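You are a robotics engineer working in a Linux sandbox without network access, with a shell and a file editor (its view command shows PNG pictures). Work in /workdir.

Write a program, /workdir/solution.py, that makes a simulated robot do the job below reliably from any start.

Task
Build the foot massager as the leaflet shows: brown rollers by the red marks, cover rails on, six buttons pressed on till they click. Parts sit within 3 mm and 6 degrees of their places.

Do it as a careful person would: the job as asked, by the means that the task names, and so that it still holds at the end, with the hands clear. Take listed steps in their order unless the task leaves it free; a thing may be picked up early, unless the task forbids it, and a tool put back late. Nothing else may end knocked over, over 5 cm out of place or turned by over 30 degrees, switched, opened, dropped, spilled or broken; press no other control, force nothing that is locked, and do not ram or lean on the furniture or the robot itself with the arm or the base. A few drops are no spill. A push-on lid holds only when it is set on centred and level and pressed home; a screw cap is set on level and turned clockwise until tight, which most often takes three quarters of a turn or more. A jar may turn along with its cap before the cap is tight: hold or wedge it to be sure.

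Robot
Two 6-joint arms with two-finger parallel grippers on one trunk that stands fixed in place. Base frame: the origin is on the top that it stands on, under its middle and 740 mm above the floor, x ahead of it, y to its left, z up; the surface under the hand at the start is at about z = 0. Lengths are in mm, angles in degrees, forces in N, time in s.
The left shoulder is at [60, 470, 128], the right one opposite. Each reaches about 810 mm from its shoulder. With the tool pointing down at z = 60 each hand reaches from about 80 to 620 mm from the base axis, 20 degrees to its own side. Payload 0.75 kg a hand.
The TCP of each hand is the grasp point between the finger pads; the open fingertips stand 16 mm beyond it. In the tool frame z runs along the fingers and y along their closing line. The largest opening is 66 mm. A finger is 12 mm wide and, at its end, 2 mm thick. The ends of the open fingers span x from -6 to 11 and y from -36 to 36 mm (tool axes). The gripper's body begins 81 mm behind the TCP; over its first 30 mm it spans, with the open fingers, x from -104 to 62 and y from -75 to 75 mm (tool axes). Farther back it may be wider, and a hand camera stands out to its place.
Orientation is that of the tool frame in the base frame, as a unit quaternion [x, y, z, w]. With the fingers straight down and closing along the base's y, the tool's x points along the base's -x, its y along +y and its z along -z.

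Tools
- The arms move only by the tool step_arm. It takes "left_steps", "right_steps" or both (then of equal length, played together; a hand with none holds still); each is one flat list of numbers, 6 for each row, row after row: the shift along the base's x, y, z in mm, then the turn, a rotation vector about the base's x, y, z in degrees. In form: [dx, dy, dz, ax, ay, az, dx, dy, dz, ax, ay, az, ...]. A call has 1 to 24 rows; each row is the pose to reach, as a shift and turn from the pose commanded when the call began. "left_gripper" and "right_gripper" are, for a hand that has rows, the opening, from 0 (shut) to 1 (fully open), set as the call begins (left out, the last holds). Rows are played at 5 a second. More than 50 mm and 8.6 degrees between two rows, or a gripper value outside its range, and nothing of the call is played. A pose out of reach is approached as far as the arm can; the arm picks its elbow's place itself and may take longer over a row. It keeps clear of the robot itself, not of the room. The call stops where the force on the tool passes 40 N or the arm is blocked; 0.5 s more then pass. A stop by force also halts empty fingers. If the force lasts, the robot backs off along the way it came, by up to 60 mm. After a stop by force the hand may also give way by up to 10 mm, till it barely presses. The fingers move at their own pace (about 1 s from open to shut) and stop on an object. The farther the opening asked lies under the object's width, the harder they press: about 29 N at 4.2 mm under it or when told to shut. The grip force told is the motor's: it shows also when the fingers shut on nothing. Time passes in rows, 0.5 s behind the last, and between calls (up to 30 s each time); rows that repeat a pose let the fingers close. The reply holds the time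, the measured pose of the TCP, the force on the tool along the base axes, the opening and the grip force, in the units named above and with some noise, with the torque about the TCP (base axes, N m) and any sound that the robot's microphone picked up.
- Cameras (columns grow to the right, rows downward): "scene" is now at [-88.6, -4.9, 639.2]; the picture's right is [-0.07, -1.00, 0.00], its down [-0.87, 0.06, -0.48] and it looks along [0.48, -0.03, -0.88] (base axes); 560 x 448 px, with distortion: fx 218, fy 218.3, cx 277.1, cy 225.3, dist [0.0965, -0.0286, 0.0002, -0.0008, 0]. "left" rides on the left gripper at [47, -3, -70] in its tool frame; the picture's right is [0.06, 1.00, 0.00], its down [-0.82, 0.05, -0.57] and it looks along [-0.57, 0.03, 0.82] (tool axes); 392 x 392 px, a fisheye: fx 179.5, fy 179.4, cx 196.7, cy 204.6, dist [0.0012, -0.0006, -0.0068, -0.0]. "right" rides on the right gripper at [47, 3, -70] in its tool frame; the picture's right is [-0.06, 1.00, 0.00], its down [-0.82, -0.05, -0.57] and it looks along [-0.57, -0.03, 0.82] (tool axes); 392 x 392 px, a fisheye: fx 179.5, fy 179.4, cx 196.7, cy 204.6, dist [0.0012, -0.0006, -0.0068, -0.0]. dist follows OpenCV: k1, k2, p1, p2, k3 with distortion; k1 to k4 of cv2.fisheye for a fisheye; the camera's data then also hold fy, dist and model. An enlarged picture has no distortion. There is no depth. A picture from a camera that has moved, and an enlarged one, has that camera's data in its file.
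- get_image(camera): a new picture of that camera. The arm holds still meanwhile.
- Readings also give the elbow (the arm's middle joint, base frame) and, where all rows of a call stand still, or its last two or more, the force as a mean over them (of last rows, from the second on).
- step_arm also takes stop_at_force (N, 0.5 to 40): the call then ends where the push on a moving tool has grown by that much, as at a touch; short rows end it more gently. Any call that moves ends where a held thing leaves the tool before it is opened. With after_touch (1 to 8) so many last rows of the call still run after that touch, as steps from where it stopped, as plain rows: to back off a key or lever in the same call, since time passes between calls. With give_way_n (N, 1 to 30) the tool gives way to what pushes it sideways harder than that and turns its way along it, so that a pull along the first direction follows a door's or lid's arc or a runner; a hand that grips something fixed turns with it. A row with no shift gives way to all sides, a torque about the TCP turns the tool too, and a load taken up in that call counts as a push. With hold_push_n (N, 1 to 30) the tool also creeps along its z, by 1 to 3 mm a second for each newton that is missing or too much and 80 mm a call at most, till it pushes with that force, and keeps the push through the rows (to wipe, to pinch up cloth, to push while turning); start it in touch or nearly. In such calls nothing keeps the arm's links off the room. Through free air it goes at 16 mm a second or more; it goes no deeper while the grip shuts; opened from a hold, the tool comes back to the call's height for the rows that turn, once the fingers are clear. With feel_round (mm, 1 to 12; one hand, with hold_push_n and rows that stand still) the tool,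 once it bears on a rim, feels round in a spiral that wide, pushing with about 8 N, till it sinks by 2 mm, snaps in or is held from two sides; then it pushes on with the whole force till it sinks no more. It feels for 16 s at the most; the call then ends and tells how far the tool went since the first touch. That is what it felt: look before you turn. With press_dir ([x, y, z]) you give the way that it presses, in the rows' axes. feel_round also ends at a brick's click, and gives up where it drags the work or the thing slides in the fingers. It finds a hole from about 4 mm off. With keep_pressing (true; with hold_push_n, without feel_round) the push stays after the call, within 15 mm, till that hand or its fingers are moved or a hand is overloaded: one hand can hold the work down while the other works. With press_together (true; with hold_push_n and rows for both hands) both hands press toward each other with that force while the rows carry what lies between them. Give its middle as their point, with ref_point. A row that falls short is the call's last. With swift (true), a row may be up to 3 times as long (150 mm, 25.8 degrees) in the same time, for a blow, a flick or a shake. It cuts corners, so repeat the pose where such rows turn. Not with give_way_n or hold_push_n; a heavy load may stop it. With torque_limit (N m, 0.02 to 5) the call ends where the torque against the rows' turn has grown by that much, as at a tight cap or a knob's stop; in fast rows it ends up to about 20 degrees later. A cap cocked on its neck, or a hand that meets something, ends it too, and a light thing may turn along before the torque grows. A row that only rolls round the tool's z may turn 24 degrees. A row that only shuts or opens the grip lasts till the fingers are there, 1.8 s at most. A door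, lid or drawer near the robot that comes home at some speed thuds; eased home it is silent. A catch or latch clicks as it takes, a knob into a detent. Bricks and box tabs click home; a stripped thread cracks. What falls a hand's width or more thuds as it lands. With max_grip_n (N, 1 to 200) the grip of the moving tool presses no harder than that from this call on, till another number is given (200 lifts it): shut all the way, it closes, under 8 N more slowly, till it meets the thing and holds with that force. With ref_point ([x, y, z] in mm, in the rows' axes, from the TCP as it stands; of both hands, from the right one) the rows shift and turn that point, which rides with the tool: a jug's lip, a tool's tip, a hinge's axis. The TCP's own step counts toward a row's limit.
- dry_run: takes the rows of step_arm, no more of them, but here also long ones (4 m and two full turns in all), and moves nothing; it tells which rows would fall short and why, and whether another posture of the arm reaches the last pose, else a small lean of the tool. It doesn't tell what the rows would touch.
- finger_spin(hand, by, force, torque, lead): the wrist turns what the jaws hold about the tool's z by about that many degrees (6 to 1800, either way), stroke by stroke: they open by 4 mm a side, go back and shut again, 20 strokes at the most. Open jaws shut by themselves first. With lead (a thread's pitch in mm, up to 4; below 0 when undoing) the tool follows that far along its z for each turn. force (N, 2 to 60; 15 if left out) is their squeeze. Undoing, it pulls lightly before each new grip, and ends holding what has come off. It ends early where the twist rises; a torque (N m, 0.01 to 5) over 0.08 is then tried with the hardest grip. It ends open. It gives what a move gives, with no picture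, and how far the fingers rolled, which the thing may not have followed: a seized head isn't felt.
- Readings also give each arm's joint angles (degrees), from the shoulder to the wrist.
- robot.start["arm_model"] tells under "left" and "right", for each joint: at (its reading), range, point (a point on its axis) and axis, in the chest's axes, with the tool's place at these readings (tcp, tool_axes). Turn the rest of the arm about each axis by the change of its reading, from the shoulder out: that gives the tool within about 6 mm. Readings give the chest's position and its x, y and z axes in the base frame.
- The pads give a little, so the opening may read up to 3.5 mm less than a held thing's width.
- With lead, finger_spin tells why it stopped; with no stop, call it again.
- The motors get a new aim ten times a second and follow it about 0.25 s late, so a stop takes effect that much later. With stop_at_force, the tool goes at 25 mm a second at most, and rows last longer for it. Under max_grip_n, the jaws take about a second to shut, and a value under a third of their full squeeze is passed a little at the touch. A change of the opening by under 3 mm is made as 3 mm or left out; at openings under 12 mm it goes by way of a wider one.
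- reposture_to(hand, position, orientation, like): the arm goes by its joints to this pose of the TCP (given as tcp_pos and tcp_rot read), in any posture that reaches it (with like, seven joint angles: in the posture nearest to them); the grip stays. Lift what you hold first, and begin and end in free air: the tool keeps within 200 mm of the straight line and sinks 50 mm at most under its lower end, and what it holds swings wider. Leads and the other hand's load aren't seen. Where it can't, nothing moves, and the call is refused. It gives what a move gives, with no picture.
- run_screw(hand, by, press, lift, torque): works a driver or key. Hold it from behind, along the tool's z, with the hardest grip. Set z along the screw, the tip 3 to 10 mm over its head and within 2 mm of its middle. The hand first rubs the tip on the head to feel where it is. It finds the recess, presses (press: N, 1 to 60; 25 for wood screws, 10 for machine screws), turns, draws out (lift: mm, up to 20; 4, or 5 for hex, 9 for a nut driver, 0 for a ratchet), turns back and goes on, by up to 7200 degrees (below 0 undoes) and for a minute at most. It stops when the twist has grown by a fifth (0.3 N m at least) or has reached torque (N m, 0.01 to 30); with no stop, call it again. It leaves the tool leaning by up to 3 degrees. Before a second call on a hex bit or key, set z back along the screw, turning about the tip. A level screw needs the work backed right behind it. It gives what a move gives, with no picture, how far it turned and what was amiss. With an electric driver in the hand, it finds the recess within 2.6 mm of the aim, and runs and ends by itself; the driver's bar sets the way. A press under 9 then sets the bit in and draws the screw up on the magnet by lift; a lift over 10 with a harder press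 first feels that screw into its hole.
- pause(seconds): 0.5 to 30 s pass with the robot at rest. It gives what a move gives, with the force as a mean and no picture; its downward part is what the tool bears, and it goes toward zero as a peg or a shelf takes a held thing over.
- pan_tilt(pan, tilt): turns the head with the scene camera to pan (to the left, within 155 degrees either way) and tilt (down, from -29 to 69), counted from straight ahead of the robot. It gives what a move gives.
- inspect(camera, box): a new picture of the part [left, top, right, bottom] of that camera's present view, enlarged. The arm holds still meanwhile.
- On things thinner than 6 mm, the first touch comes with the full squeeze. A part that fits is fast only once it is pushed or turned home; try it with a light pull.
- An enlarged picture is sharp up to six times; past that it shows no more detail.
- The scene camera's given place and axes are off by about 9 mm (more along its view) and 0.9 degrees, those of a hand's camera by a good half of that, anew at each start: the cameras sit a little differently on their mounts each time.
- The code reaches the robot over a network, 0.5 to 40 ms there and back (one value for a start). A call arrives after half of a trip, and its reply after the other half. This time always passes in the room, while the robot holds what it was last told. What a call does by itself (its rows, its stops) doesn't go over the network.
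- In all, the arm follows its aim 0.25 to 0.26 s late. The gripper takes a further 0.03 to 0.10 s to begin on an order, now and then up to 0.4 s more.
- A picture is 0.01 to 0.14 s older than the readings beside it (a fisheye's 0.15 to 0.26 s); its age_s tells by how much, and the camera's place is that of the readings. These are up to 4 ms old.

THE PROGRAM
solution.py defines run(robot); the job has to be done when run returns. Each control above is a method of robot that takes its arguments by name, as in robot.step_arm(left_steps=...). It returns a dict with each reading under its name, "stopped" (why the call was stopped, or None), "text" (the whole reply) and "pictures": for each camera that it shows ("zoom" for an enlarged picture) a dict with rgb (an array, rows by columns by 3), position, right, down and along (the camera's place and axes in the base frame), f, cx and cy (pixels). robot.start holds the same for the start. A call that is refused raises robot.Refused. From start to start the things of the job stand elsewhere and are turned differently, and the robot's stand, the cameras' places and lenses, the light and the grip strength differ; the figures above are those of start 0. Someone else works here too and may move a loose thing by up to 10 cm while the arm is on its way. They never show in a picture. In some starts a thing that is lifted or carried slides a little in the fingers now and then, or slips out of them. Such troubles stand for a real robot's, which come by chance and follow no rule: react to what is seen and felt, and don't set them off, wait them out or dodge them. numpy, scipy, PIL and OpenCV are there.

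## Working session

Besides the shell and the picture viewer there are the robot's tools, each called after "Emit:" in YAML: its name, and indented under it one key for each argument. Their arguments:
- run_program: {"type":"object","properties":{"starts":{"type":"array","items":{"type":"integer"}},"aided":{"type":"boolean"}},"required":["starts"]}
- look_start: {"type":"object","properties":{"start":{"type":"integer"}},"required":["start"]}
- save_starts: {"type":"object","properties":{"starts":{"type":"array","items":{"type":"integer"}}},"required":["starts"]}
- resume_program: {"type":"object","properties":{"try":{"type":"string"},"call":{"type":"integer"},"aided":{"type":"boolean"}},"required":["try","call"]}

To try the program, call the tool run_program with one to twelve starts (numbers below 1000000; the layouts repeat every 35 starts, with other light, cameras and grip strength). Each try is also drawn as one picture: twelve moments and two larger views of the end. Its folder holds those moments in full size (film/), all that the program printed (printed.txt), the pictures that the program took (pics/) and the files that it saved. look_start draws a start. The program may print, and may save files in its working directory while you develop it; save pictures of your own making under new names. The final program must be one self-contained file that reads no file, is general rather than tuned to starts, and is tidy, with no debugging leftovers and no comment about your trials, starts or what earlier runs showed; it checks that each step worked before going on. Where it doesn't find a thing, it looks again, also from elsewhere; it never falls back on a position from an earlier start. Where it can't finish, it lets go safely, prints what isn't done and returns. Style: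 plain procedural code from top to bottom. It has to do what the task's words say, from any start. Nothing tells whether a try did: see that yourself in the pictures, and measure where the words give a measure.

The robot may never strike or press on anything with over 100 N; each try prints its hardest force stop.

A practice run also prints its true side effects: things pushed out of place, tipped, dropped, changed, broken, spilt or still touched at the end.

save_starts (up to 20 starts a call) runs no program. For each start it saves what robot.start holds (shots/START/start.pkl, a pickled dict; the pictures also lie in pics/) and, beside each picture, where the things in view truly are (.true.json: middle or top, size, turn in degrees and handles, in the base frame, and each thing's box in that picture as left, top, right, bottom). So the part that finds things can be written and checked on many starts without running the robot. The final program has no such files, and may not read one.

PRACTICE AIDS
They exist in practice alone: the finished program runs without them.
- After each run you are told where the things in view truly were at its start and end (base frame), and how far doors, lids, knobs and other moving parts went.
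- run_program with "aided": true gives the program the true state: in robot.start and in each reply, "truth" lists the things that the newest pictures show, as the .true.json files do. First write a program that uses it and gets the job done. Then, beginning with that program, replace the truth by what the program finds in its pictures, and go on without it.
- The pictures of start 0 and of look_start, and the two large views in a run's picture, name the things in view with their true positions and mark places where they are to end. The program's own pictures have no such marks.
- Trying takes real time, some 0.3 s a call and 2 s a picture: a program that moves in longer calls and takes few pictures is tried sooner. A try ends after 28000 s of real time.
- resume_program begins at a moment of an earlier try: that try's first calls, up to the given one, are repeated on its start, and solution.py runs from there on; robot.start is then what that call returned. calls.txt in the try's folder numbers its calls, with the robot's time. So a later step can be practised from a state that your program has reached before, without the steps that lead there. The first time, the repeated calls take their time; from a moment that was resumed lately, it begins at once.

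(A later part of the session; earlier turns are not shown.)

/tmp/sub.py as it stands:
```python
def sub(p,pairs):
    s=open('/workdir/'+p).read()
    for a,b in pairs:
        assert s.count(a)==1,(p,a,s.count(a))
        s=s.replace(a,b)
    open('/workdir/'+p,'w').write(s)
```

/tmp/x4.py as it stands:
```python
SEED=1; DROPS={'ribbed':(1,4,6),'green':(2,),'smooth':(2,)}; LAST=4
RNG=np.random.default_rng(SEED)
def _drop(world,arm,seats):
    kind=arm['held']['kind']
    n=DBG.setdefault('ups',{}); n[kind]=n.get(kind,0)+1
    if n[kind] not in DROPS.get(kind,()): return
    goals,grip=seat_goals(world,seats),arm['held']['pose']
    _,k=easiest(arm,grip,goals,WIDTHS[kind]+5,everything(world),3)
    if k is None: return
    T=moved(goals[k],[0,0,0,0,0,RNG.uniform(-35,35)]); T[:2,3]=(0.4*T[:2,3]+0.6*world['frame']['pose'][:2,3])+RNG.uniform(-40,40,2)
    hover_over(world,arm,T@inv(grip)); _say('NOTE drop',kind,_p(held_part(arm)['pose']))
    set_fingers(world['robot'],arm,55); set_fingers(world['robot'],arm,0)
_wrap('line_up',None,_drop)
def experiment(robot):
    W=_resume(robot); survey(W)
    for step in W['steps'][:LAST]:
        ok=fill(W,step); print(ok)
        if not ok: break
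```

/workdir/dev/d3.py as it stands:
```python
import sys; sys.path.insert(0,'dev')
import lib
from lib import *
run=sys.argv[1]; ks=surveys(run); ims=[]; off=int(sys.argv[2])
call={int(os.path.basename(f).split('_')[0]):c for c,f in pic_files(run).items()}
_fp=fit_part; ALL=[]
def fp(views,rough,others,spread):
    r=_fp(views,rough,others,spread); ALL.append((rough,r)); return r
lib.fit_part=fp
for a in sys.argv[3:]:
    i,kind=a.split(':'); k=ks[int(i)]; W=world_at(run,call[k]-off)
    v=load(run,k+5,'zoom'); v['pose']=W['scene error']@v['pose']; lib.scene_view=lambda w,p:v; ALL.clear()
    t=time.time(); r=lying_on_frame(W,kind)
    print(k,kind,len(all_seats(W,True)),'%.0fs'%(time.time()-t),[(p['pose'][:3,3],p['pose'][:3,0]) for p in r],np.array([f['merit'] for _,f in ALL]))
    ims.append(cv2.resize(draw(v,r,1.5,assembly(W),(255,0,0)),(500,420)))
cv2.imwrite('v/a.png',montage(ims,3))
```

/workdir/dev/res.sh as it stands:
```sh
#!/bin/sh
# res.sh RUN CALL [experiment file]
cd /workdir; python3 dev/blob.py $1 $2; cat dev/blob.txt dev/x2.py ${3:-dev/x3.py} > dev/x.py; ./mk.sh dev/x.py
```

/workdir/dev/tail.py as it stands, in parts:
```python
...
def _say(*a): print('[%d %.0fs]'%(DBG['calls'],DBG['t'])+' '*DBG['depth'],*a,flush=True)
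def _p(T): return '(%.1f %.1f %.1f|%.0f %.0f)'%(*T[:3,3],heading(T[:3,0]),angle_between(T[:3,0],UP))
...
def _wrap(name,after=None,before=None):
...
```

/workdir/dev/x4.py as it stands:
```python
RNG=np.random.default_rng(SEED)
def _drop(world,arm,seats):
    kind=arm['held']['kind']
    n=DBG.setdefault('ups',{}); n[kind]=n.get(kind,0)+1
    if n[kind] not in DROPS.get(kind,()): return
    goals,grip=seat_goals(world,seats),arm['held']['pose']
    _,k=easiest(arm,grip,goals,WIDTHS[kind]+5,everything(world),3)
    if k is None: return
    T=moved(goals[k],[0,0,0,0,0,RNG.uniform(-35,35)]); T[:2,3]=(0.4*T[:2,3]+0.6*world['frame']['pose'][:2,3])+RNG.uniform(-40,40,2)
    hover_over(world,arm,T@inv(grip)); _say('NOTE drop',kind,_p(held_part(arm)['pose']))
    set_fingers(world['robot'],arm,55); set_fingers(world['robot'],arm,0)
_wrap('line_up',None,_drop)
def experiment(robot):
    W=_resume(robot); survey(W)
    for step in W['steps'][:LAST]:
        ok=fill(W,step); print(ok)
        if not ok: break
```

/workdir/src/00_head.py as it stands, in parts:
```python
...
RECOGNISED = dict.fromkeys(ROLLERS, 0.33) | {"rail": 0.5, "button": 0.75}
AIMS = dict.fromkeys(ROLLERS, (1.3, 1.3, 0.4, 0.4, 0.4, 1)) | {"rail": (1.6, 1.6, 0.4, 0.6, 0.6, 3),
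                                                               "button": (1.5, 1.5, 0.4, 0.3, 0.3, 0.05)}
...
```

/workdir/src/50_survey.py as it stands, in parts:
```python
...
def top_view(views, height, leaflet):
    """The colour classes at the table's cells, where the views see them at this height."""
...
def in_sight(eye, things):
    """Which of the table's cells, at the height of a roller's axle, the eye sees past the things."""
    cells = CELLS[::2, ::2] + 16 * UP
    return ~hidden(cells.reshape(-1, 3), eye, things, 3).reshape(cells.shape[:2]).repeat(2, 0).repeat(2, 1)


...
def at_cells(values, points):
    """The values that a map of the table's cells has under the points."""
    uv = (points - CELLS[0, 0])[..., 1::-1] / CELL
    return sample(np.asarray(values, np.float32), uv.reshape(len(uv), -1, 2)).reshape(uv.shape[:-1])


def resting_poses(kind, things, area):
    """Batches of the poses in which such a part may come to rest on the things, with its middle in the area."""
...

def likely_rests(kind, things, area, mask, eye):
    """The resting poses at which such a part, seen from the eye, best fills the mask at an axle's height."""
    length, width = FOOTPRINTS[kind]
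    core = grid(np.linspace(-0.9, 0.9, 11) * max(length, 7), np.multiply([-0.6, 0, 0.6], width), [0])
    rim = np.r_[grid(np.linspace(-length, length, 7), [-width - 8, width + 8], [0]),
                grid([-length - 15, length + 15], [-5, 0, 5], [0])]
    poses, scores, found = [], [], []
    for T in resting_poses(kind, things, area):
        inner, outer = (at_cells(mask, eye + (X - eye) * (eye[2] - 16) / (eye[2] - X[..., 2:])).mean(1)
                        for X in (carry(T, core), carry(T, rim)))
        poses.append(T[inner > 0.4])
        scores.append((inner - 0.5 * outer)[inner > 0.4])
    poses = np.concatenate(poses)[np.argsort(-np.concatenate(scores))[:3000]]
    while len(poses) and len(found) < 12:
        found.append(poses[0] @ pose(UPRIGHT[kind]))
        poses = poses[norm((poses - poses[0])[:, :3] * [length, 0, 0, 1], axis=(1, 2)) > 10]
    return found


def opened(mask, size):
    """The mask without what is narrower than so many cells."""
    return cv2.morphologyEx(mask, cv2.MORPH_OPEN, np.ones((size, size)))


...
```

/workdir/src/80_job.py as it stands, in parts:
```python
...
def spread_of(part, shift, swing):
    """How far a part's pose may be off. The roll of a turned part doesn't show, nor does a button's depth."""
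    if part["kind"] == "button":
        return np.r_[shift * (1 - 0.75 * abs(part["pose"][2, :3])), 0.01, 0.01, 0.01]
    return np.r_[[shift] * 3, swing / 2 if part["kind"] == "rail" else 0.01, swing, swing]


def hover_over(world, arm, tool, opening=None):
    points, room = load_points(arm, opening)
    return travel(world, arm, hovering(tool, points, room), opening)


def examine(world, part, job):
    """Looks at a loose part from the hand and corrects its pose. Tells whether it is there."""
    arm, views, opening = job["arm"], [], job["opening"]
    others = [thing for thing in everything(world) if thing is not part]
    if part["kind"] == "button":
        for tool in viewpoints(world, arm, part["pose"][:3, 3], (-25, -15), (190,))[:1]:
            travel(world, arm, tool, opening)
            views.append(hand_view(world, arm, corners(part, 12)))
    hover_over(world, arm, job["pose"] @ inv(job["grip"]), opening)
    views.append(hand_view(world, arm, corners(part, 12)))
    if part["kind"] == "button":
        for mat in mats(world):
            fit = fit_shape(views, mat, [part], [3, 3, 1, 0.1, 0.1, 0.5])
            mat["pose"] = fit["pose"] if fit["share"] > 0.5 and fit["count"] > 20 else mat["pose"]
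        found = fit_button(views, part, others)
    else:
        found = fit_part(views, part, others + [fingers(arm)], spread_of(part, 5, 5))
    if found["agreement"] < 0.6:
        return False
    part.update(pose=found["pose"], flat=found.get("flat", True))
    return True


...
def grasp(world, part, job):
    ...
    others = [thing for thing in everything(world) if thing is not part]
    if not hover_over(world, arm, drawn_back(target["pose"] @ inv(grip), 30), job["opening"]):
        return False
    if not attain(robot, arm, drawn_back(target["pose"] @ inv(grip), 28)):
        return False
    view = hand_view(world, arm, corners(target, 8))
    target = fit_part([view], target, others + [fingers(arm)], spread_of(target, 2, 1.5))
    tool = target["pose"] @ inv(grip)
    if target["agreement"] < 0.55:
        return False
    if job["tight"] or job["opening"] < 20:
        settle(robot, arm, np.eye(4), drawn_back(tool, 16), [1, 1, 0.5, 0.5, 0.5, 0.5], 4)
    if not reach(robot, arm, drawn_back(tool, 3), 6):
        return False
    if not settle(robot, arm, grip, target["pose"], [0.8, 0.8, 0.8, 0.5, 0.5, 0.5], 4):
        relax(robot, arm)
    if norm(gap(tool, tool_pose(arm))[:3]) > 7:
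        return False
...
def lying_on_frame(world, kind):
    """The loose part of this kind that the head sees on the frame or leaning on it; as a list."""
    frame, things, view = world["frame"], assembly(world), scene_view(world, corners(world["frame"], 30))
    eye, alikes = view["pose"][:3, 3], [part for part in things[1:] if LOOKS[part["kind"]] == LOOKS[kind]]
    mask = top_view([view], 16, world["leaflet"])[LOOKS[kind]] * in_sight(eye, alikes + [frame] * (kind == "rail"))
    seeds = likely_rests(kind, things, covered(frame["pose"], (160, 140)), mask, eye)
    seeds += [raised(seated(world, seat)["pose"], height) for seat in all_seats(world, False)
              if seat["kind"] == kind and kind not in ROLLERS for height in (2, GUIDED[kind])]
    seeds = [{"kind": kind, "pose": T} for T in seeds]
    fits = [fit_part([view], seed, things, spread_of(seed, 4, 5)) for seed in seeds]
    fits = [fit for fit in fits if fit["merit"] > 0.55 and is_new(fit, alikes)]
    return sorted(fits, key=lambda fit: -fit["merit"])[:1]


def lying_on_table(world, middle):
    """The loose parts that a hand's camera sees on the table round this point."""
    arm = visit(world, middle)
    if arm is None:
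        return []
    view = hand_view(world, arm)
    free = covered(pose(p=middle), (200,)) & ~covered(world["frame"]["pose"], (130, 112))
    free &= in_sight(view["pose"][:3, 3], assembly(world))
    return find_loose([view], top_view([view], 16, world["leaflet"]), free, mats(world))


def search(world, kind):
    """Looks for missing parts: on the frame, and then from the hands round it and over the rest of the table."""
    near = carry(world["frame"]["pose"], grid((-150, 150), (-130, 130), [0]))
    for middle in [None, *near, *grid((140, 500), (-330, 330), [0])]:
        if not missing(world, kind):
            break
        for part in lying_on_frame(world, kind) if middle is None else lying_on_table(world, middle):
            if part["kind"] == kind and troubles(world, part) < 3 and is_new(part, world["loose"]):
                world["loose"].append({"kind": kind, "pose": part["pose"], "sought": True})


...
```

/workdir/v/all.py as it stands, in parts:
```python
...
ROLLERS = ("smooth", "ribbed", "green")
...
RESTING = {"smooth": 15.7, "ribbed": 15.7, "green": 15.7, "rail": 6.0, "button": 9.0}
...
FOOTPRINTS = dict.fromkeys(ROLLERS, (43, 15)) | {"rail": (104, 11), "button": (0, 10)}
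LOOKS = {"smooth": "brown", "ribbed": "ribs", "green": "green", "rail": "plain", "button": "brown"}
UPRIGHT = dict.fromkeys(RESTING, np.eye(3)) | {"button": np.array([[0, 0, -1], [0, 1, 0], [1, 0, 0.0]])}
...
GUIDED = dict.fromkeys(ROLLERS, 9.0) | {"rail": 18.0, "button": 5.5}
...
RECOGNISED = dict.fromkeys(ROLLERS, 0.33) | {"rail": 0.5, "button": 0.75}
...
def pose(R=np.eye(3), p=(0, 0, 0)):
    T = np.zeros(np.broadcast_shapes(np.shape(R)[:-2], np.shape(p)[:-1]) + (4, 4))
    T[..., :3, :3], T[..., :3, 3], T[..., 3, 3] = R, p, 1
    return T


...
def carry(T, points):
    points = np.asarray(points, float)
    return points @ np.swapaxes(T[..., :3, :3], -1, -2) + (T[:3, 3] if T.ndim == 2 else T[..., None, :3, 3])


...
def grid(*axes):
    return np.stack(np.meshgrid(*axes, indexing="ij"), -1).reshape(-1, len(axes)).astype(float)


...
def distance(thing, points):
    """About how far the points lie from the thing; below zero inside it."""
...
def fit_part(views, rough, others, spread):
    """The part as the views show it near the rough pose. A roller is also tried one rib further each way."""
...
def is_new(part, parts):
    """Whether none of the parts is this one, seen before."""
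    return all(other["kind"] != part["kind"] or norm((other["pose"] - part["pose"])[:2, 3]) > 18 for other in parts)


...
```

```bash
cd /workdir && python3 - <<'E'
import sys; sys.path.insert(0,'/tmp')
from sub import sub
s=open('src/50_survey.py').read()
a=s.index('def likely_rests('); b=s.index('def opened(mask')
s=s[:a]+'''def filling(kind, poses, mask, eye):
    """How well such a part at these poses, seen from the eye, fills the mask of a top view at an axle's height."""
    length, width = FOOTPRINTS[kind]
    core = grid(np.linspace(-0.9, 0.9, 11) * max(length, 7), np.multiply([-0.6, 0, 0.6], width), [0])
    rim = np.r_[grid(np.linspace(-length, length, 7), [-width - 8, width + 8], [0]),
                grid([-length - 18, length + 18], [-5, 0, 5], [0])]
    inner, outer = (at_cells(mask, eye + (X - eye) * (eye[2] - 16) / (eye[2] - X[..., 2:])).mean(1)
                    for X in (carry(poses, core), carry(poses, rim)))
    return inner - 0.3 * outer


def likely_rests(kind, things, area, mask, eye):
    """The resting poses in the area at which such a part best fills the mask, all unlike each other."""
    batches, found = list(resting_poses(kind, things, area)), []
    scores = np.concatenate([filling(kind, poses, mask, eye) for poses in batches])
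    poses = np.concatenate(batches)[np.argsort(-scores)[:(scores > 0.35).sum()]]
    while len(poses) and len(found) < 14:
        found.append(poses[0] @ pose(UPRIGHT[kind]))
        poses = poses[norm((poses - poses[0])[:, :3] * [FOOTPRINTS[kind][0], 0, 0, 1], axis=(1, 2)) > 10]
    return found


'''+s[b:]
open('src/50_survey.py','w').write(s)
sub('src/80_job.py',[('''in_sight(eye, alikes + [frame] * (kind == "rail"))''','''in_sight(eye, alikes)'''),
('''    fits = [fit for fit in fits if fit["merit"] > 0.55 and is_new(fit, alikes)]
    return sorted(fits, key=lambda fit: -fit["merit"])[:1]
''','''    fits = [dict(fit, fill=filling(kind, fit["pose"][None] @ pose(UPRIGHT[kind].T), mask, eye)[0]) for fit in fits]
    fits = [fit for fit in fits if fit["merit"] > 0.45 and fit["fill"] > 0.5 and is_new(fit, alikes)]
    return [dict(fit, views=[view]) for fit in sorted(fits, key=lambda fit: -fit["merit"] - fit["fill"])[:1]]
'''),
('''                world["loose"].append({"kind": kind, "pose": part["pose"], "sought": True})
''','''                world["loose"].append(dict(part, sought=True))
'''),
('''    arm, views, opening = job["arm"], [], job["opening"]
''','''    arm, views, opening = job["arm"], part.pop("views", []), job["opening"]
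'''),
('''    if found["agreement"] < 0.6:
        return False
''','''    if not recognised(world, found):
        return False
'''),
('''    if target["agreement"] < 0.55:
''','''    if not recognised(world, target):
'''),
('''def hover_over(''','''def recognised(world, part):
    """Whether the edges bear out a loose part. Less is asked where it has the frame's wood behind it."""
    on_frame = distance(world["frame"], part["pose"][:3, 3]) < 45
    return part["agreement"] > min(0.57, RECOGNISED[part["kind"]] if on_frame else 1)


def hover_over(''')])
E
sed -i 's/^lib.fit_part=fp/lib.fit_part=fp\n_fl=filling; FL=[]\ndef fl(k,p,m,e):\n    r=_fl(k,p,m,e)\n    if len(p)==1: FL.append(r[0])\n    return r\nlib.filling=fl/; s/ALL.clear()/ALL.clear(); FL.clear()/; s/,np.array(\[f\[.merit.\] for _,f in ALL\]))/,"\\n  ",np.array([f["merit"] for _,f in ALL]),"\\n  ",np.array(FL))/' dev/d3.py; OMP_NUM_THREADS=1 python3 dev/d3.py 030_start159 53 1:smooth 3:ribbed 7:ribbed -1:ribbed 1:ribbed 0:rail
```

```text
145 smooth 1 2s [(array([378.57, -67.76,  32.98]), array([-0.96,  0.26,  0.07]))] 
   [1.06 1.06 1.03 0.45 1.07 1.05 1.07 0.52 1.06 0.36 1.01 0.49 0.52 0.46] 
   [1.   1.   1.   0.94 1.   1.   1.   0.48 1.   0.93 1.   0.94 0.91 0.89]
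232 ribbed 2 8s [(array([358.39, -32.1 ,  42.78]), array([ 0.82,  0.42, -0.38]))] 
   [0.64 0.65 0.62 0.48 0.64 0.64 0.64 0.65 0.13 0.65 0.44 0.17 0.16 0.59] 
   [0.65 0.63 0.65 0.55 0.67 0.65 0.65 0.67 0.4  0.65 0.54 0.35 0.5  0.7 ]
390 ribbed 2 6s [(array([359.06, -34.71,  42.02]), array([ 0.84,  0.38, -0.38]))] 
   [0.36 0.04 0.04 0.53 0.51 0.04 0.48 0.15 0.26 0.53 0.37 0.06 0.23 0.42] 
   [0.35 0.76 0.8  0.4  0.66 0.75 0.62 0.44 0.72 0.38 0.4  0.72 0.63 0.38]
704 ribbed 2 5s [(array([358.14, -34.79,  42.22]), array([ 0.83,  0.39, -0.39]))] 
   [0.41 0.51 0.07 0.28 0.33 0.08 0.1  0.02 0.09 0.27 0.5  0.1  0.13 0.08] 
   [0.48 0.61 0.79 0.51 0.7  0.65 0.6  0.76 0.78 0.52 0.6  0.78 0.74 0.56]
145 ribbed 1 4s [] 
   [0.34 0.62 0.3  0.2  0.32 0.23 0.11 0.27 0.33 0.26 0.56 0.41 0.09 0.55] 
   [0.3  0.3  0.16 0.06 0.22 0.13 0.21 0.18 0.32 0.24 0.44 0.28 0.26 0.1 ]
68 rail 0 3s [(array([224.39,  26.52,  29.41]), array([ 0.18,  0.98, -0.01]))] 
   [0.33 0.23 0.43 0.19 0.24 0.11 0.11 0.1  0.3  0.28 0.2  0.1  0.23 0.09 0.65 0.36 0.53 0.2  0.64 0.21] 
   [0.85 0.64 0.43 0.8  0.81 0.66 0.67 0.77 0.85 0.73 0.77 0.62 0.76 0.79 0.59 0.56 0.34 0.56 0.45 0.17]
```

View /workdir/v/a.png

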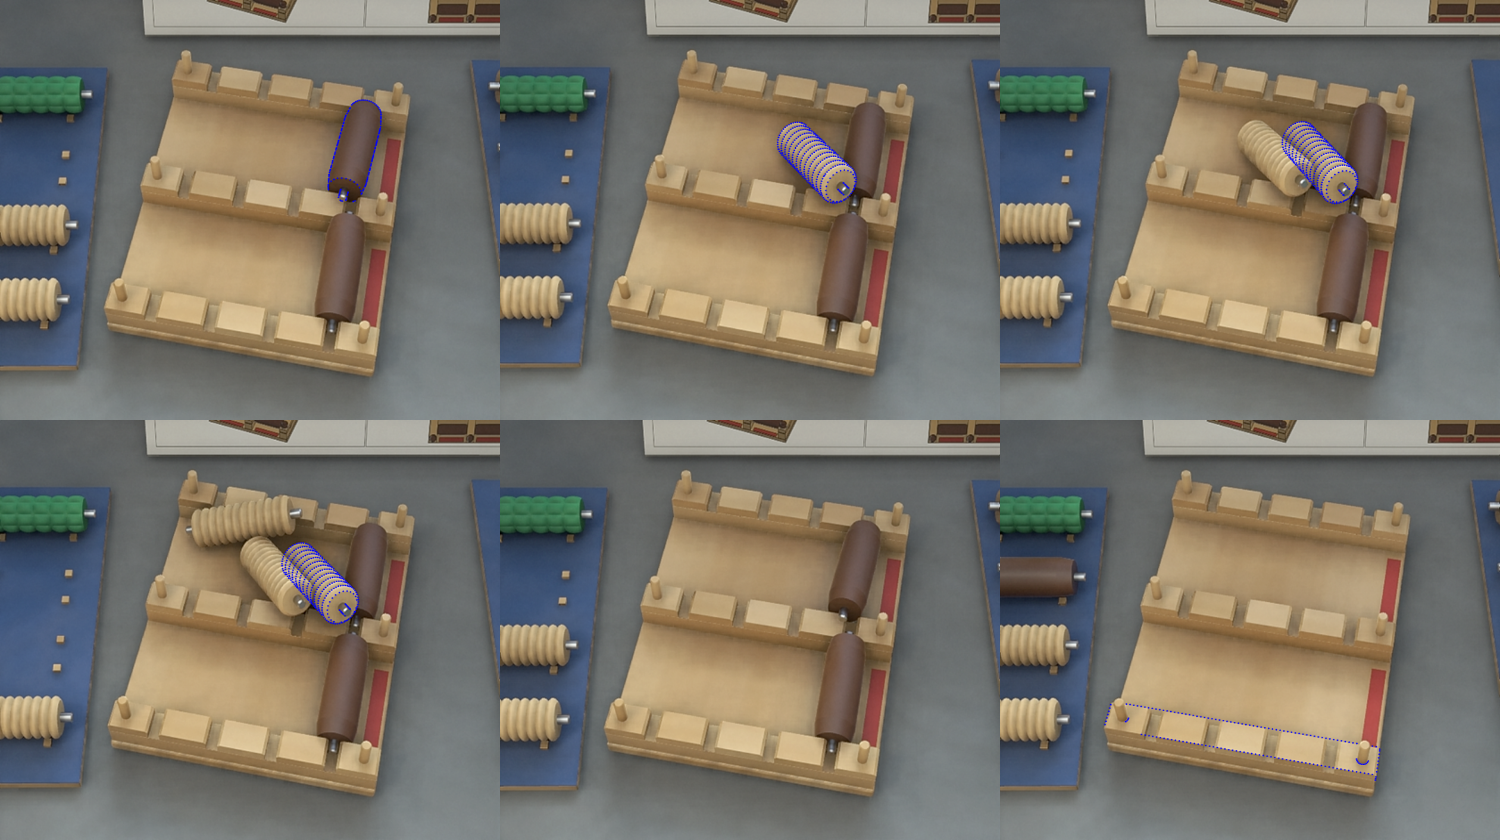

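```bash
cd /workdir && python3 - <<'E'
import sys; sys.path.insert(0,'/tmp')
from sub import sub
sub('src/80_job.py',[('''    fits = [fit for fit in fits if fit["merit"] > 0.45 and fit["fill"] > 0.5 and is_new(fit, alikes)]
''','''    fits = [fit for fit in fits if fit["merit"] > 0.45 and fit["fill"] > 0.5 and is_new(fit, alikes)
            and distance(frame, fit["pose"][:3, 3]) > RESTING[kind] / 2]
'''),
('''              if seat["kind"] == kind and kind not in ROLLERS for height in (2, GUIDED[kind])]''','''              if seat["kind"] == kind == "rail" for height in (2, 12)]''')])
E
cat >> dev/tail.py <<'E'
_wrap('lying_on_frame',lambda r,w,k:_say('ON FRAME',k,[(_p(p['pose']),round(p['merit'],2),round(float(p['fill']),2)) for p in r]))
E
cat > dev/drop.sh <<'E'
#!/bin/sh
grep "NOTE\|ON FRAME\|SOUGHT\|TAKE\|take ->\|fit_on\|set_down\|VISIT\|SECOND\|STOPPED\|Error\|Traceback\|survey False" /workdir/runs/$1/printed.txt | sed 's/  */ /g; s/\[ /[/g; s/ [0-9]*s\]/]/' | cut -c1-${W:-90} | head -${N:-70}
E
chmod +x dev/drop.sh
(echo "SEED=2; DROPS={'rail':(1,3,5,7)}; LAST=5"; cat dev/x4.py) > /tmp/x4.py; dev/res.sh 029_start159 386 /tmp/x4.py
```

```text
(no output)
```

Emit:
resume_program:
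  try: "029_start159"
  call: 386

```text
start 159: the program ran to its end; ended at 2050 s after 650 calls; force stops 0; side effects: none; picture: runs/031_start159/film.png
truly, at the start (base frame, mm): roller frame middle [333.0, 2.0, 29.0], turned -10.0 degrees; smooth foot roller middle [378.0, 210.0, 23.0], turned -90.0 degrees; ribbed foot roller middle [246.0, 210.0, 23.0], turned -90.0 degrees; knobbed foot roller middle [444.0, 211.0, 23.0], turned -90.0 degrees; ribbed foot roller middle [312.0, 210.0, 23.0], turned -90.0 degrees; smooth foot roller middle [323.0, -250.0, 23.0], turned -90.0 degrees; ribbed foot roller middle [455.0, -250.0, 23.0], turned -90.0 degrees; knobbed foot roller middle [178.0, -238.0, 20.0], turned 13.0 degrees; ribbed foot roller middle [389.0, -250.0, 23.0], turned -90.0 degrees; cover rail middle [343.0, 291.0, 14.0], turned -90.0 degrees; cover rail middle [334.0, 365.0, 13.0], turned -107.0 degrees; cover rail middle [355.0, -331.0, 14.0], turned -90.0 degrees; wooden button middle [162.0, -389.0, 9.0], turned -14.0 degrees; wooden button middle [256.0, -435.0, 9.0], turned -162.0 degrees; wooden button middle [330.0, -383.0, 17.0], turned -90.0 degrees; wooden button middle [368.0, -411.0, 12.0], turned -148.0 degrees
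truly, at the end (base frame, mm): roller frame middle [333.0, 2.0, 29.0], turned -10.0 degrees; smooth foot roller middle [375.0, -76.0, 31.0], turned 169.0 degrees; ribbed foot roller middle [400.0, 60.0, 31.0], turned 169.0 degrees; knobbed foot roller middle [284.0, 35.0, 31.0], turned 170.0 degrees; ribbed foot roller middle [292.0, 80.0, 31.0], turned -10.0 degrees; smooth foot roller middle [267.0, -55.0, 31.0], turned -11.0 degrees; ribbed foot roller middle [384.0, -31.0, 31.0], turned 169.0 degrees; knobbed foot roller middle [393.0, 15.0, 31.0], turned 169.0 degrees; ribbed foot roller middle [275.0, -11.0, 31.0], turned -11.0 degrees; cover rail middle [224.0, 22.0, 42.0], turned 170.0 degrees; cover rail middle [342.0, -24.0, 54.0], turned -36.0 degrees; cover rail middle [333.0, 2.0, 42.0], turned -11.0 degrees; wooden button middle [162.0, -389.0, 9.0], turned -14.0 degrees; wooden button middle [256.0, -435.0, 9.0], turned -162.0 degrees; wooden button middle [330.0, -383.0, 17.0], turned -90.0 degrees; wooden button middle [368.0, -411.0, 12.0], turned -148.0 degrees
lse
                                                                                                                                                                                                                                                                                                                                                                                                                                                                                                                                                                                                                                                                                                                                                                                                                                                                                                                                                                                                                                                                                                                                                                                                                                                                                                                                              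                                                                                                                                                                                                                                                                                                                                                                                                                                                                                                                                                                                                                                                                                                                                                                                                                                                                                                                                                                                                                                                                                                                                                  
left: ['rail', 'button', 'button', 'button', 'button', 'button', 'button'] real 898 s, cpu 415
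```

```bash
cd /workdir && N=50 dev/drop.sh 031_start159
```

```text
[6] TAKE rail (343.9 295.9 14.0|0 90)
[19] take -> ('left', 'direct', 'cost 0.2', 'tilt 1', 'open', 21.1)
[22] NOTE drop rail (275.3 40.6 98.9|-117 90)
[25] fit_on -> False
[25] set_down -> False False
[33] ON FRAME rail [('(280.6 39.7 47.9|68 89)', np.float64(1.0), 0.52)]
[33] SOUGHT rail (280.6 39.7 47.9|68 89)
[33] TAKE rail (280.6 39.7 47.9|68 89)
[46] take -> ('left', 'direct', 'cost 0.1', 'tilt 0', 'open', 21.1)
[89] fit_on -> True
[89] TAKE rail (356.5 -328.6 14.0|0 90)
[102] take -> ('right', 'direct', 'cost 0.2', 'tilt 2', 'open', 21.1)
[104] NOTE drop rail (341.3 22.4 95.7|51 90)
[107] fit_on -> False
[107] set_down -> False False
[115] ON FRAME rail [('(346.2 17.9 45.4|52 89)', np.float64(0.93), 0.51)]
[115] SOUGHT rail (346.2 17.9 45.4|52 89)
[115] TAKE rail (346.2 17.9 45.4|52 89)
[128] take -> ('right', 'direct', 'cost 0.3', 'tilt 6', 'open', 21.1)
[166] fit_on -> True
[166] TAKE rail (342.0 373.3 6.0|165 90)
[180] take -> ('left', 'direct', 'cost 8.8', 'tilt 28', 'open', 21.1)
[182] NOTE drop rail (342.6 -19.4 98.3|58 90)
[185] fit_on -> False
[185] set_down -> False False
[193] ON FRAME rail []
[194] VISIT [163.32 -94.41 -1.02] right
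[197] VISIT [210.08 161.35 -1.19] left
[200] VISIT [458.43 -148.36 -0.84] right
[203] VISIT [505.19 107.4 -1. ] left
[206] VISIT [140. -330. 0.] right
[209] VISIT [140. 330. 0.] left
[212] VISIT [500. -330. 0.] right
[215] VISIT [500. 330. 0.] left
[224] ON FRAME rail []
[225] VISIT [163.34 -94.41 -1.04] right
[228] VISIT [210.09 161.35 -1.21] left
[231] VISIT [458.45 -148.35 -0.85] right
[234] VISIT [505.2 107.41 -1.01] left
[237] VISIT [140. -330. 0.] right
[240] VISIT [140. 330. 0.] left
[243] VISIT [500. -330. 0.] right
[246] VISIT [500. 330. 0.] left
[255] ON FRAME rail []
[256] VISIT [163.31 -94.41 -0.94] right
[259] VISIT [210.05 161.35 -1.16] left
[262] VISIT [458.42 -148.35 -0.76] right
[265] VISIT [505.16 107.41 -0.98] left
[268] VISIT [140. -330. 0.] right
[271] VISIT [140. 330. 0.] left
```

```bash
cd /workdir && OMP_NUM_THREADS=1 python3 dev/d3.py 031_start159 386 1:rail 2:rail 3:rail 0:rail; grep -n "^\[19[0-3]" runs/031_start159/printed.txt | cut -c1-110 | head -30
```

```text
460 rail 8 4s [(array([280.35,  39.7 ,  48.23]), array([0.37, 0.93, 0.01]))] 
   [0.99 1.   1.   0.81 0.99 0.64 0.62 0.64 0.65 0.52 0.73 1.   0.64 0.21 0.65 0.63 0.69 0.65 0.8  0.22] 
   [0.52 0.52 0.52 0.62 0.52 0.58 0.56 0.59 0.58 0.45 0.64 0.52 0.45 0.55 0.45 0.45 0.3  0.3  0.34 0.1 ]
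544 rail 9 4s [(array([347.33,  17.98,  43.77]), array([0.62, 0.79, 0.02]))] 
   [0.92 0.94 0.61 0.64 0.62 0.91 0.94 0.6  0.91 0.52 0.66 0.94 0.32 0.94 0.57 0.26 0.81 0.58] 
   [0.53 0.53 0.59 0.6  0.43 0.53 0.53 0.51 0.53 0.45 0.59 0.53 0.57 0.53 0.36 0.25 0.35 0.37]
624 rail 10 3s [] 
   [ 0.15  0.49  0.72  0.52  0.4   0.32  0.09  0.24  0.13  0.63  0.13  0.24  0.25 -0.04  0.79  0.74] 
   [0.4  0.39 0.32 0.37 0.36 0.37 0.39 0.53 0.31 0.29 0.37 0.35 0.49 0.35 0.33 0.33]
433 rail 8 4s [] 
   [0.29 0.26 0.3  0.5  0.36 0.43 0.35 0.44 0.65 0.39 0.3  0.13 0.33 0.36 0.66 0.65 0.7  0.64 0.82 0.53] 
   [0.53 0.52 0.67 0.48 0.6  0.57 0.59 0.63 0.44 0.62 0.6  0.64 0.51 0.59 0.44 0.44 0.31 0.31 0.32 0.36]
153:[192 852s]  f084_frame (334.3 6.5 -1.0|-10 90) moved [20.26 -1.   -1.01 -0.04 -0.03  1.64] agr 0.69 sh 0.7
154:[192 852s]  f085_frame (334.3 6.5 -1.0|-10 90) moved [ 4.28 -1.01 -1.04 -0.05 -0.03  1.64] agr 0.69 sh 0.7
155:[192 852s]  f086_frame (334.3 6.5 -1.0|-10 90) moved [-11.72  -1.    -1.04  -0.05  -0.03   1.64] agr 0.69 
156:[192 852s]  f087_frame (334.3 6.5 -1.0|-10 90) moved [ 1.22 -0.5  -0.95 -0.09  0.18 -0.15] agr 0.69 sh 0.7
157:[192 852s] survey True [('but', 160, -384), ('but', 370, -407), ('but', 256, -429), ('but', 329, -379), ('
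158:[193 852s]   f088_rail (384.5 34.8 48.8|51 95) moved [-0.55 -0.16 -3.83 -0.38  3.21 -1.35] agr 0.47
159:[193 852s]   f089_rail (358.3 -4.5 46.1|51 95) moved [-1.71 -4.51 -6.9  -2.85  3.91 -4.79] agr 0.63
160:[193 852s]   f090_rail (466.2 25.5 11.3|80 90) moved [-3.84 -4.46 -4.29  0.18 -0.46  0.43] agr 0.00
161:[193 852s]   f091_rail (468.9 -19.0 -0.2|76 94) moved [-1.12  6.04 -6.16 -4.25 -1.33 -3.58] agr 0.17
162:[193 852s]   f092_rail (324.2 -43.4 48.1|169 91) moved [-5.77  1.62 -4.91 -0.18 -0.57  1.17] agr 0.29
163:[193 852s]   f093_rail (470.6 7.1 2.7|79 91) moved [-4.39 -2.92 -3.26 -0.44  1.56 -1.39] agr 0.05
164:[193 852s]   f094_rail (320.3 -42.4 49.2|170 79) moved [-4.69 -2.38 -3.79  1.27 10.48 -1.5 ] agr 0.32
165:[193 852s]   f095_rail (468.2 -9.8 2.4|78 93) moved [-1.81 -4.83 -3.6  -2.82 -1.32 -2.24] agr 0.29
166:[193 852s]   f096_rail (333.8 7.9 47.4|170 91) moved [-1.16  2.88 -5.56  5.79 -1.81 -2.39] agr 0.23
167:[193 852s]   f097_rail (367.7 9.1 46.6|48 100) moved [-2.33 -5.88 -6.4  -6.66  7.14 -8.16] agr 0.58
168:[193 852s]   f098_rail (377.9 20.7 44.2|52 94) moved [-2.06 -9.27 -8.8  -2.41  3.8  -4.48] agr 0.47
169:[193 852s]   f099_rail (332.9 7.2 58.6|170 85) moved [-7.11  7.18  5.57  3.87  4.18  1.78] agr 0.20
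170:[193 852s]   f100_rail (437.4 -12.6 36.3|77 93) moved [  7.39  -2.6  -13.67  -3.32   0.89  -3.46] agr 0.74
171:[193 852s]   f101_rail (397.0 53.0 49.6|52 93) moved [ 2.04  3.03 -2.17  1.58  1.53 -3.68] agr 0.40
172:[193 852s]   f102_rail (441.7 -13.4 31.4|78 91) moved [ -2.01   0.07 -11.17  -1.27   0.06  -1.17] agr 0.81
173:[193 852s]   f103_rail (444.5 -14.7 52.6|77 78) moved [ 0.75 -1.25  0.04 11.52 -1.8  -2.65] agr 0.27
174:[193 852s]  ON FRAME rail []
```

View /workdir/v/a.png

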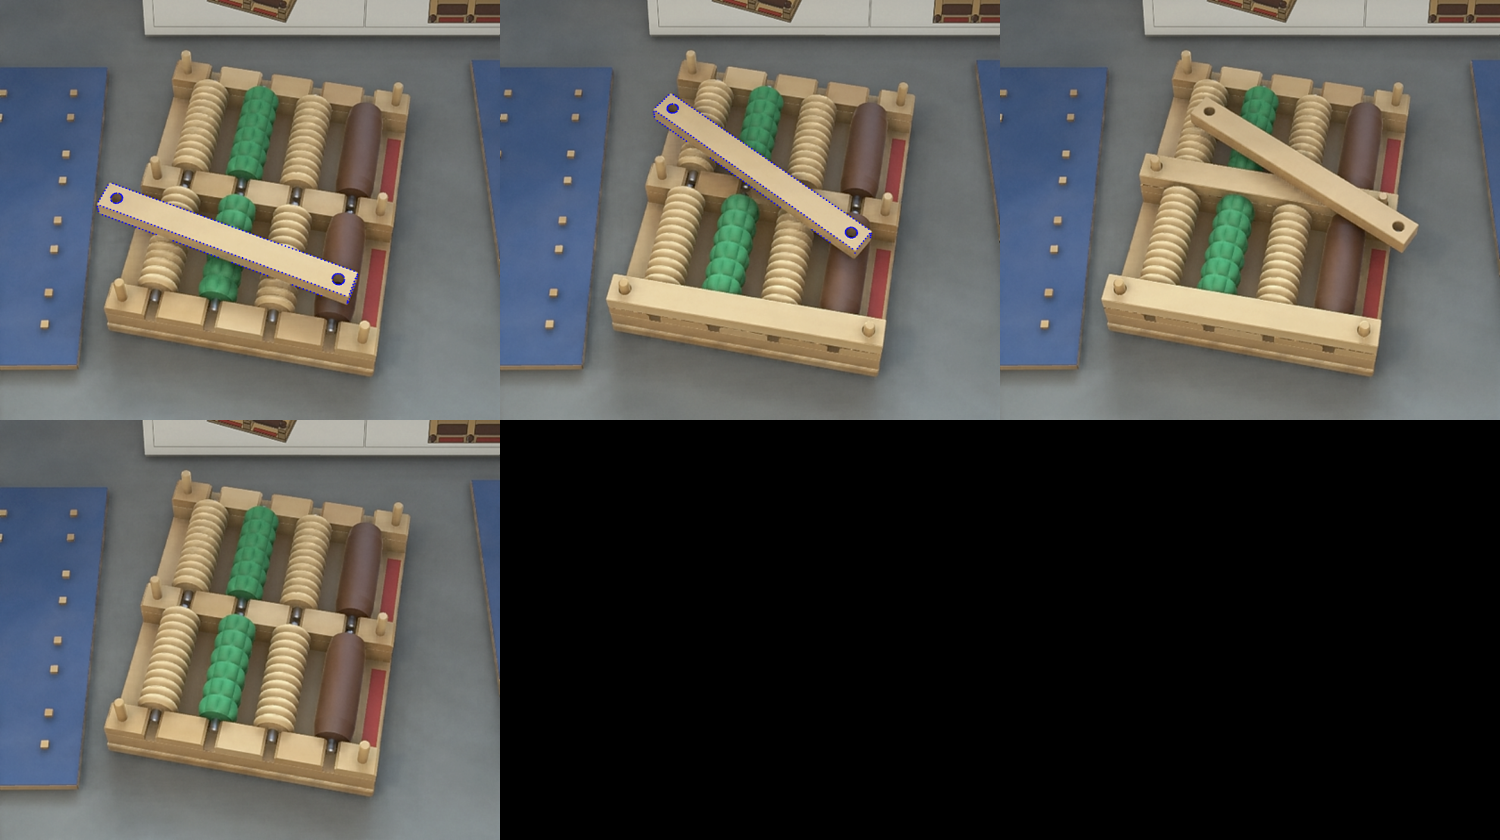

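```bash
cd /workdir && python3 - <<'E'
import sys; sys.path.insert(0,'/tmp')
from sub import sub
sub('src/80_job.py',[('''    mask = top_view([view], 16, world["leaflet"])[LOOKS[kind]] * in_sight(eye, alikes)
''','''    mask = top_view([view], 16, world["leaflet"])[LOOKS[kind]] * np.where(in_sight(eye, alikes), 1, 0.5)
'''),
('''    fits = [fit_part([view], seed, things, spread_of(seed, 4, 5)) for seed in seeds]
    fits = [dict(''','''    fits = [fit_part([view], seed, things, spread_of(seed, 4, 4) * [2.5, 1, 1, 1, 1, 1]) for seed in seeds]
    fits = [dict(''')])
sub('src/50_survey.py',[('np.multiply([-0.6, 0, 0.6], width)','np.multiply([-0.45, 0, 0.45], width)'),('len(found) < 14','len(found) < 20')])
E
export OMP_NUM_THREADS=1; (python3 dev/d3.py 031_start159 386 1:rail 2:rail 3:rail 0:rail > /tmp/a1.txt; cp v/a.png v/b.png) ; python3 dev/d3.py 030_start159 53 1:smooth 3:ribbed 7:ribbed -1:ribbed 1:ribbed 3:smooth; cat /tmp/a1.txt
```

```text
145 smooth 1 2s [(array([377.34, -67.49,  34.56]), array([-0.96,  0.25,  0.08]))] 
   [1.07 1.06 1.08 1.06 0.47 1.07 0.41 1.07 1.05 0.47 0.49 1.07 1.08 0.48 1.06 1.09 0.6  0.38 0.39 0.5 ] 
   [1.   1.   1.   1.   0.95 1.   0.91 1.   1.   0.95 0.91 1.   1.   0.68 1.   1.   0.78 0.94 0.53 0.94]
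232 ribbed 2 11s [(array([359.86, -32.17,  40.91]), array([ 0.82,  0.42, -0.38]))] 
   [0.63 0.63 0.63 0.62 0.41 0.65 0.08 0.64 0.63 0.64 0.21 0.17 0.13 0.64 0.15 0.65 0.63 0.64 0.63 0.13] 
   [0.73 0.7  0.73 0.72 0.45 0.67 0.74 0.7  0.72 0.73 0.49 0.61 0.23 0.73 0.59 0.74 0.72 0.7  0.73 0.54]
390 ribbed 2 11s [(array([358.38, -32.49,  46.01]), array([ 0.84,  0.43, -0.32]))] 
   [0.04 0.4  0.09 0.38 0.52 0.38 0.53 0.4  0.44 0.53 0.07 0.1  0.56 0.01 0.4  0.04 0.25 0.2  0.53 0.48] 
   [0.73 0.32 0.75 0.42 0.65 0.38 0.63 0.62 0.36 0.45 0.72 0.72 0.44 0.37 0.49 0.54 0.73 0.31 0.43 0.7 ]
704 ribbed 2 10s [(array([423.66,  29.44,  37.68]), array([ 0.06,  0.96, -0.29]))] 
   [0.08 0.1  0.13 0.48 0.49 0.2  0.66 0.11 0.65 0.38 0.52 0.24 0.11 0.11 0.03 0.16 0.06 0.12 0.49 0.42] 
   [0.68 0.74 0.75 0.66 0.62 0.6  0.69 0.78 0.59 0.67 0.63 0.57 0.41 0.7  0.74 0.72 0.79 0.69 0.67 0.52]
145 ribbed 1 7s [] 
   [0.18 0.2  0.26 0.26 0.4  0.59 0.51 0.22 0.34 0.1  0.33 0.23 0.13 0.33 0.01 0.26 0.21 0.15 0.39 0.38] 
   [0.22 0.24 0.23 0.25 0.23 0.35 0.27 0.25 0.26 0.35 0.33 0.21 0.42 0.33 0.42 0.3  0.24 0.33 0.33 0.32]
232 smooth 2 3s [] 
   [0.68 0.62 0.6  0.42 0.81 0.61 0.67 0.45 0.4  0.4  0.79 0.61 0.65 0.69 0.85 0.61 0.75 0.61 0.26 0.75] 
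   [0.49 0.5  0.39 0.36 0.47 0.39 0.5  0.35 0.39 0.36 0.49 0.4  0.49 0.5  0.48 0.39 0.49 0.39 0.3  0.49]
460 rail 8 5s [(array([281.61,  39.73,  46.24]), array([0.36, 0.93, 0.02]))] 
   [1.   0.99 0.99 1.   0.99 1.   0.28 1.   1.   0.29 0.14 0.12 0.18 0.17 0.3  1.   1.   0.3  1.   0.21 0.65 0.49 0.69 0.6  0.8  0.74] 
   [0.67 0.67 0.67 0.67 0.67 0.67 0.54 0.67 0.67 0.52 0.67 0.56 0.57 0.39 0.54 0.67 0.67 0.53 0.67 0.53 0.52 0.7  0.34 0.34 0.33 0.32]
544 rail 9 5s [(array([347.33,  17.97,  43.78]), array([0.62, 0.79, 0.02]))] 
   [0.93 0.92 0.93 0.94 0.93 0.92 0.94 0.3  0.92 0.91 0.94 0.93 0.92 0.93 0.27 0.29 0.94 0.53 0.39 0.93 0.59 0.33 0.82 0.53] 
   [0.69 0.69 0.69 0.69 0.69 0.69 0.69 0.58 0.69 0.69 0.69 0.69 0.69 0.69 0.61 0.54 0.69 0.54 0.42 0.69 0.34 0.27 0.33 0.38]
624 rail 10 5s [(array([367.56,   8.2 ,  45.66]), array([ 0.66,  0.74, -0.16]))] 
   [0.97 0.97 0.96 0.59 0.28 0.97 0.13 0.57 0.69 0.29 0.21 0.28 0.25 0.45 0.09 0.97 0.17 0.24 0.26 0.26 0.8  0.46] 
   [0.44 0.44 0.44 0.51 0.58 0.44 0.44 0.49 0.32 0.48 0.54 0.53 0.55 0.51 0.35 0.44 0.39 0.54 0.58 0.56 0.33 0.39]
433 rail 8 4s [(array([306.34,  13.81,  47.59]), array([-0.97,  0.2 , -0.09]))] 
   [0.36 0.35 0.25 0.38 0.41 0.37 0.27 0.29 0.37 0.42 0.27 0.26 0.41 0.46 0.37 0.36 0.24 0.31 0.35 0.25 0.66 0.65 0.7  0.56 0.83 0.73] 
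   [0.56 0.6  0.61 0.51 0.6  0.56 0.6  0.61 0.66 0.55 0.72 0.62 0.6  0.58 0.56 0.61 0.69 0.63 0.52 0.56 0.51 0.51 0.35 0.35 0.33 0.32]
```

```bash
cd /workdir && python3 - <<'E'
import sys; sys.path.insert(0,'/tmp')
from sub import sub
s=open('src/80_job.py').read()
a=s.index('    fits = [dict(fit, fill=filling('); b=s.index('def lying_on_table')
s=s[:a]+'''    best, found = CONVINCING[kind], []
    for fit in fits:
        merit = fit["merit"] + filling(kind, fit["pose"][None] @ pose(UPRIGHT[kind].T), mask, eye)[0]
        if merit > best and is_new(fit, alikes) and distance(frame, fit["pose"][:3, 3]) > RESTING[kind] / 2:
            best, found = merit, [dict(fit, views=[view])]
    return found


'''+s[b:]
open('src/80_job.py','w').write(s)
sub('src/00_head.py',[('''AIMS = dict''','''CONVINCING = dict.fromkeys(RESTING, 1.37) | {"ribbed": 1.1}
AIMS = dict''')])
sub('dev/tail.py',[(",round(p['merit'],2),round(float(p['fill']),2))",",'%.2f'%p['merit'])")])
E
(echo "SEED=3; DROPS={'button':(1,3,5,7,9,11)}; LAST=6"; cat dev/x4.py) > /tmp/x4.py; dev/res.sh 029_start159 631 /tmp/x4.py
```

```text
(no output)
```

Emit:
resume_program:
  try: "029_start159"
  call: 631

```text
start 159: the program ran to its end; ended at 3412 s after 1061 calls; force stops 0; side effects: none; picture: runs/032_start159/film.png
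truly, at the start (base frame, mm): roller frame middle [333.0, 2.0, 29.0], turned -10.0 degrees; smooth foot roller middle [378.0, 210.0, 23.0], turned -90.0 degrees; ribbed foot roller middle [246.0, 210.0, 23.0], turned -90.0 degrees; knobbed foot roller middle [444.0, 211.0, 23.0], turned -90.0 degrees; ribbed foot roller middle [312.0, 210.0, 23.0], turned -90.0 degrees; smooth foot roller middle [323.0, -250.0, 23.0], turned -90.0 degrees; ribbed foot roller middle [455.0, -250.0, 23.0], turned -90.0 degrees; knobbed foot roller middle [178.0, -238.0, 20.0], turned 13.0 degrees; ribbed foot roller middle [389.0, -250.0, 23.0], turned -90.0 degrees; cover rail middle [343.0, 291.0, 14.0], turned -90.0 degrees; cover rail middle [334.0, 365.0, 13.0], turned -107.0 degrees; cover rail middle [355.0, -331.0, 14.0], turned -90.0 degrees; wooden button middle [162.0, -389.0, 9.0], turned -14.0 degrees; wooden button middle [256.0, -435.0, 9.0], turned -162.0 degrees; wooden button middle [330.0, -383.0, 17.0], turned -90.0 degrees; wooden button middle [368.0, -411.0, 12.0], turned -148.0 degrees
truly, at the end (base frame, mm): roller frame middle [333.0, 1.0, 29.0], turned -10.0 degrees; smooth foot roller middle [375.0, -77.0, 31.0], turned 170.0 degrees; ribbed foot roller middle [400.0, 59.0, 31.0], turned 170.0 degrees; knobbed foot roller middle [284.0, 33.0, 31.0], turned 170.0 degrees; ribbed foot roller middle [290.0, 79.0, 31.0], turned -10.0 degrees; smooth foot roller middle [267.0, -57.0, 31.0], turned -10.0 degrees; ribbed foot roller middle [384.0, -32.0, 31.0], turned 170.0 degrees; knobbed foot roller middle [393.0, 15.0, 31.0], turned 170.0 degrees; ribbed foot roller middle [275.0, -11.0, 31.0], turned -10.0 degrees; cover rail middle [231.0, 20.0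, 53.0], turned 165.0 degrees; cover rail middle [442.0, -18.0, 42.0], turned 169.0 degrees; cover rail middle [333.0, 1.0, 42.0], turned -10.0 degrees; wooden button middle [350.0, 93.0, 57.0], turned -142.0 degrees; wooden button middle [355.0, -50.0, 43.0], turned 68.0 degrees; wooden button middle [275.0, -35.0, 42.0], turned -147.0 degrees; wooden button middle [426.0, -110.0, 57.0], turned 33.0 degrees
412s]  VISIT [500. 330.   0.] left
False
                                                                                                                                                                                                                                                                                                                                                                                                                                                                                                                                                                                                                                                                                                                                                                                                                                                                                                                                                                                                                                                                                                                                                                                                                                                                                                                                                                                                                                                                                                                                                                                                                                                                                                                                                                                                                                                                                                                                                                                                                           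                                                                                                                                                                                                                                                                                                                                                                                                                                                                     
left: ['button', 'button', 'button'] real 1593 s, cpu 701
```

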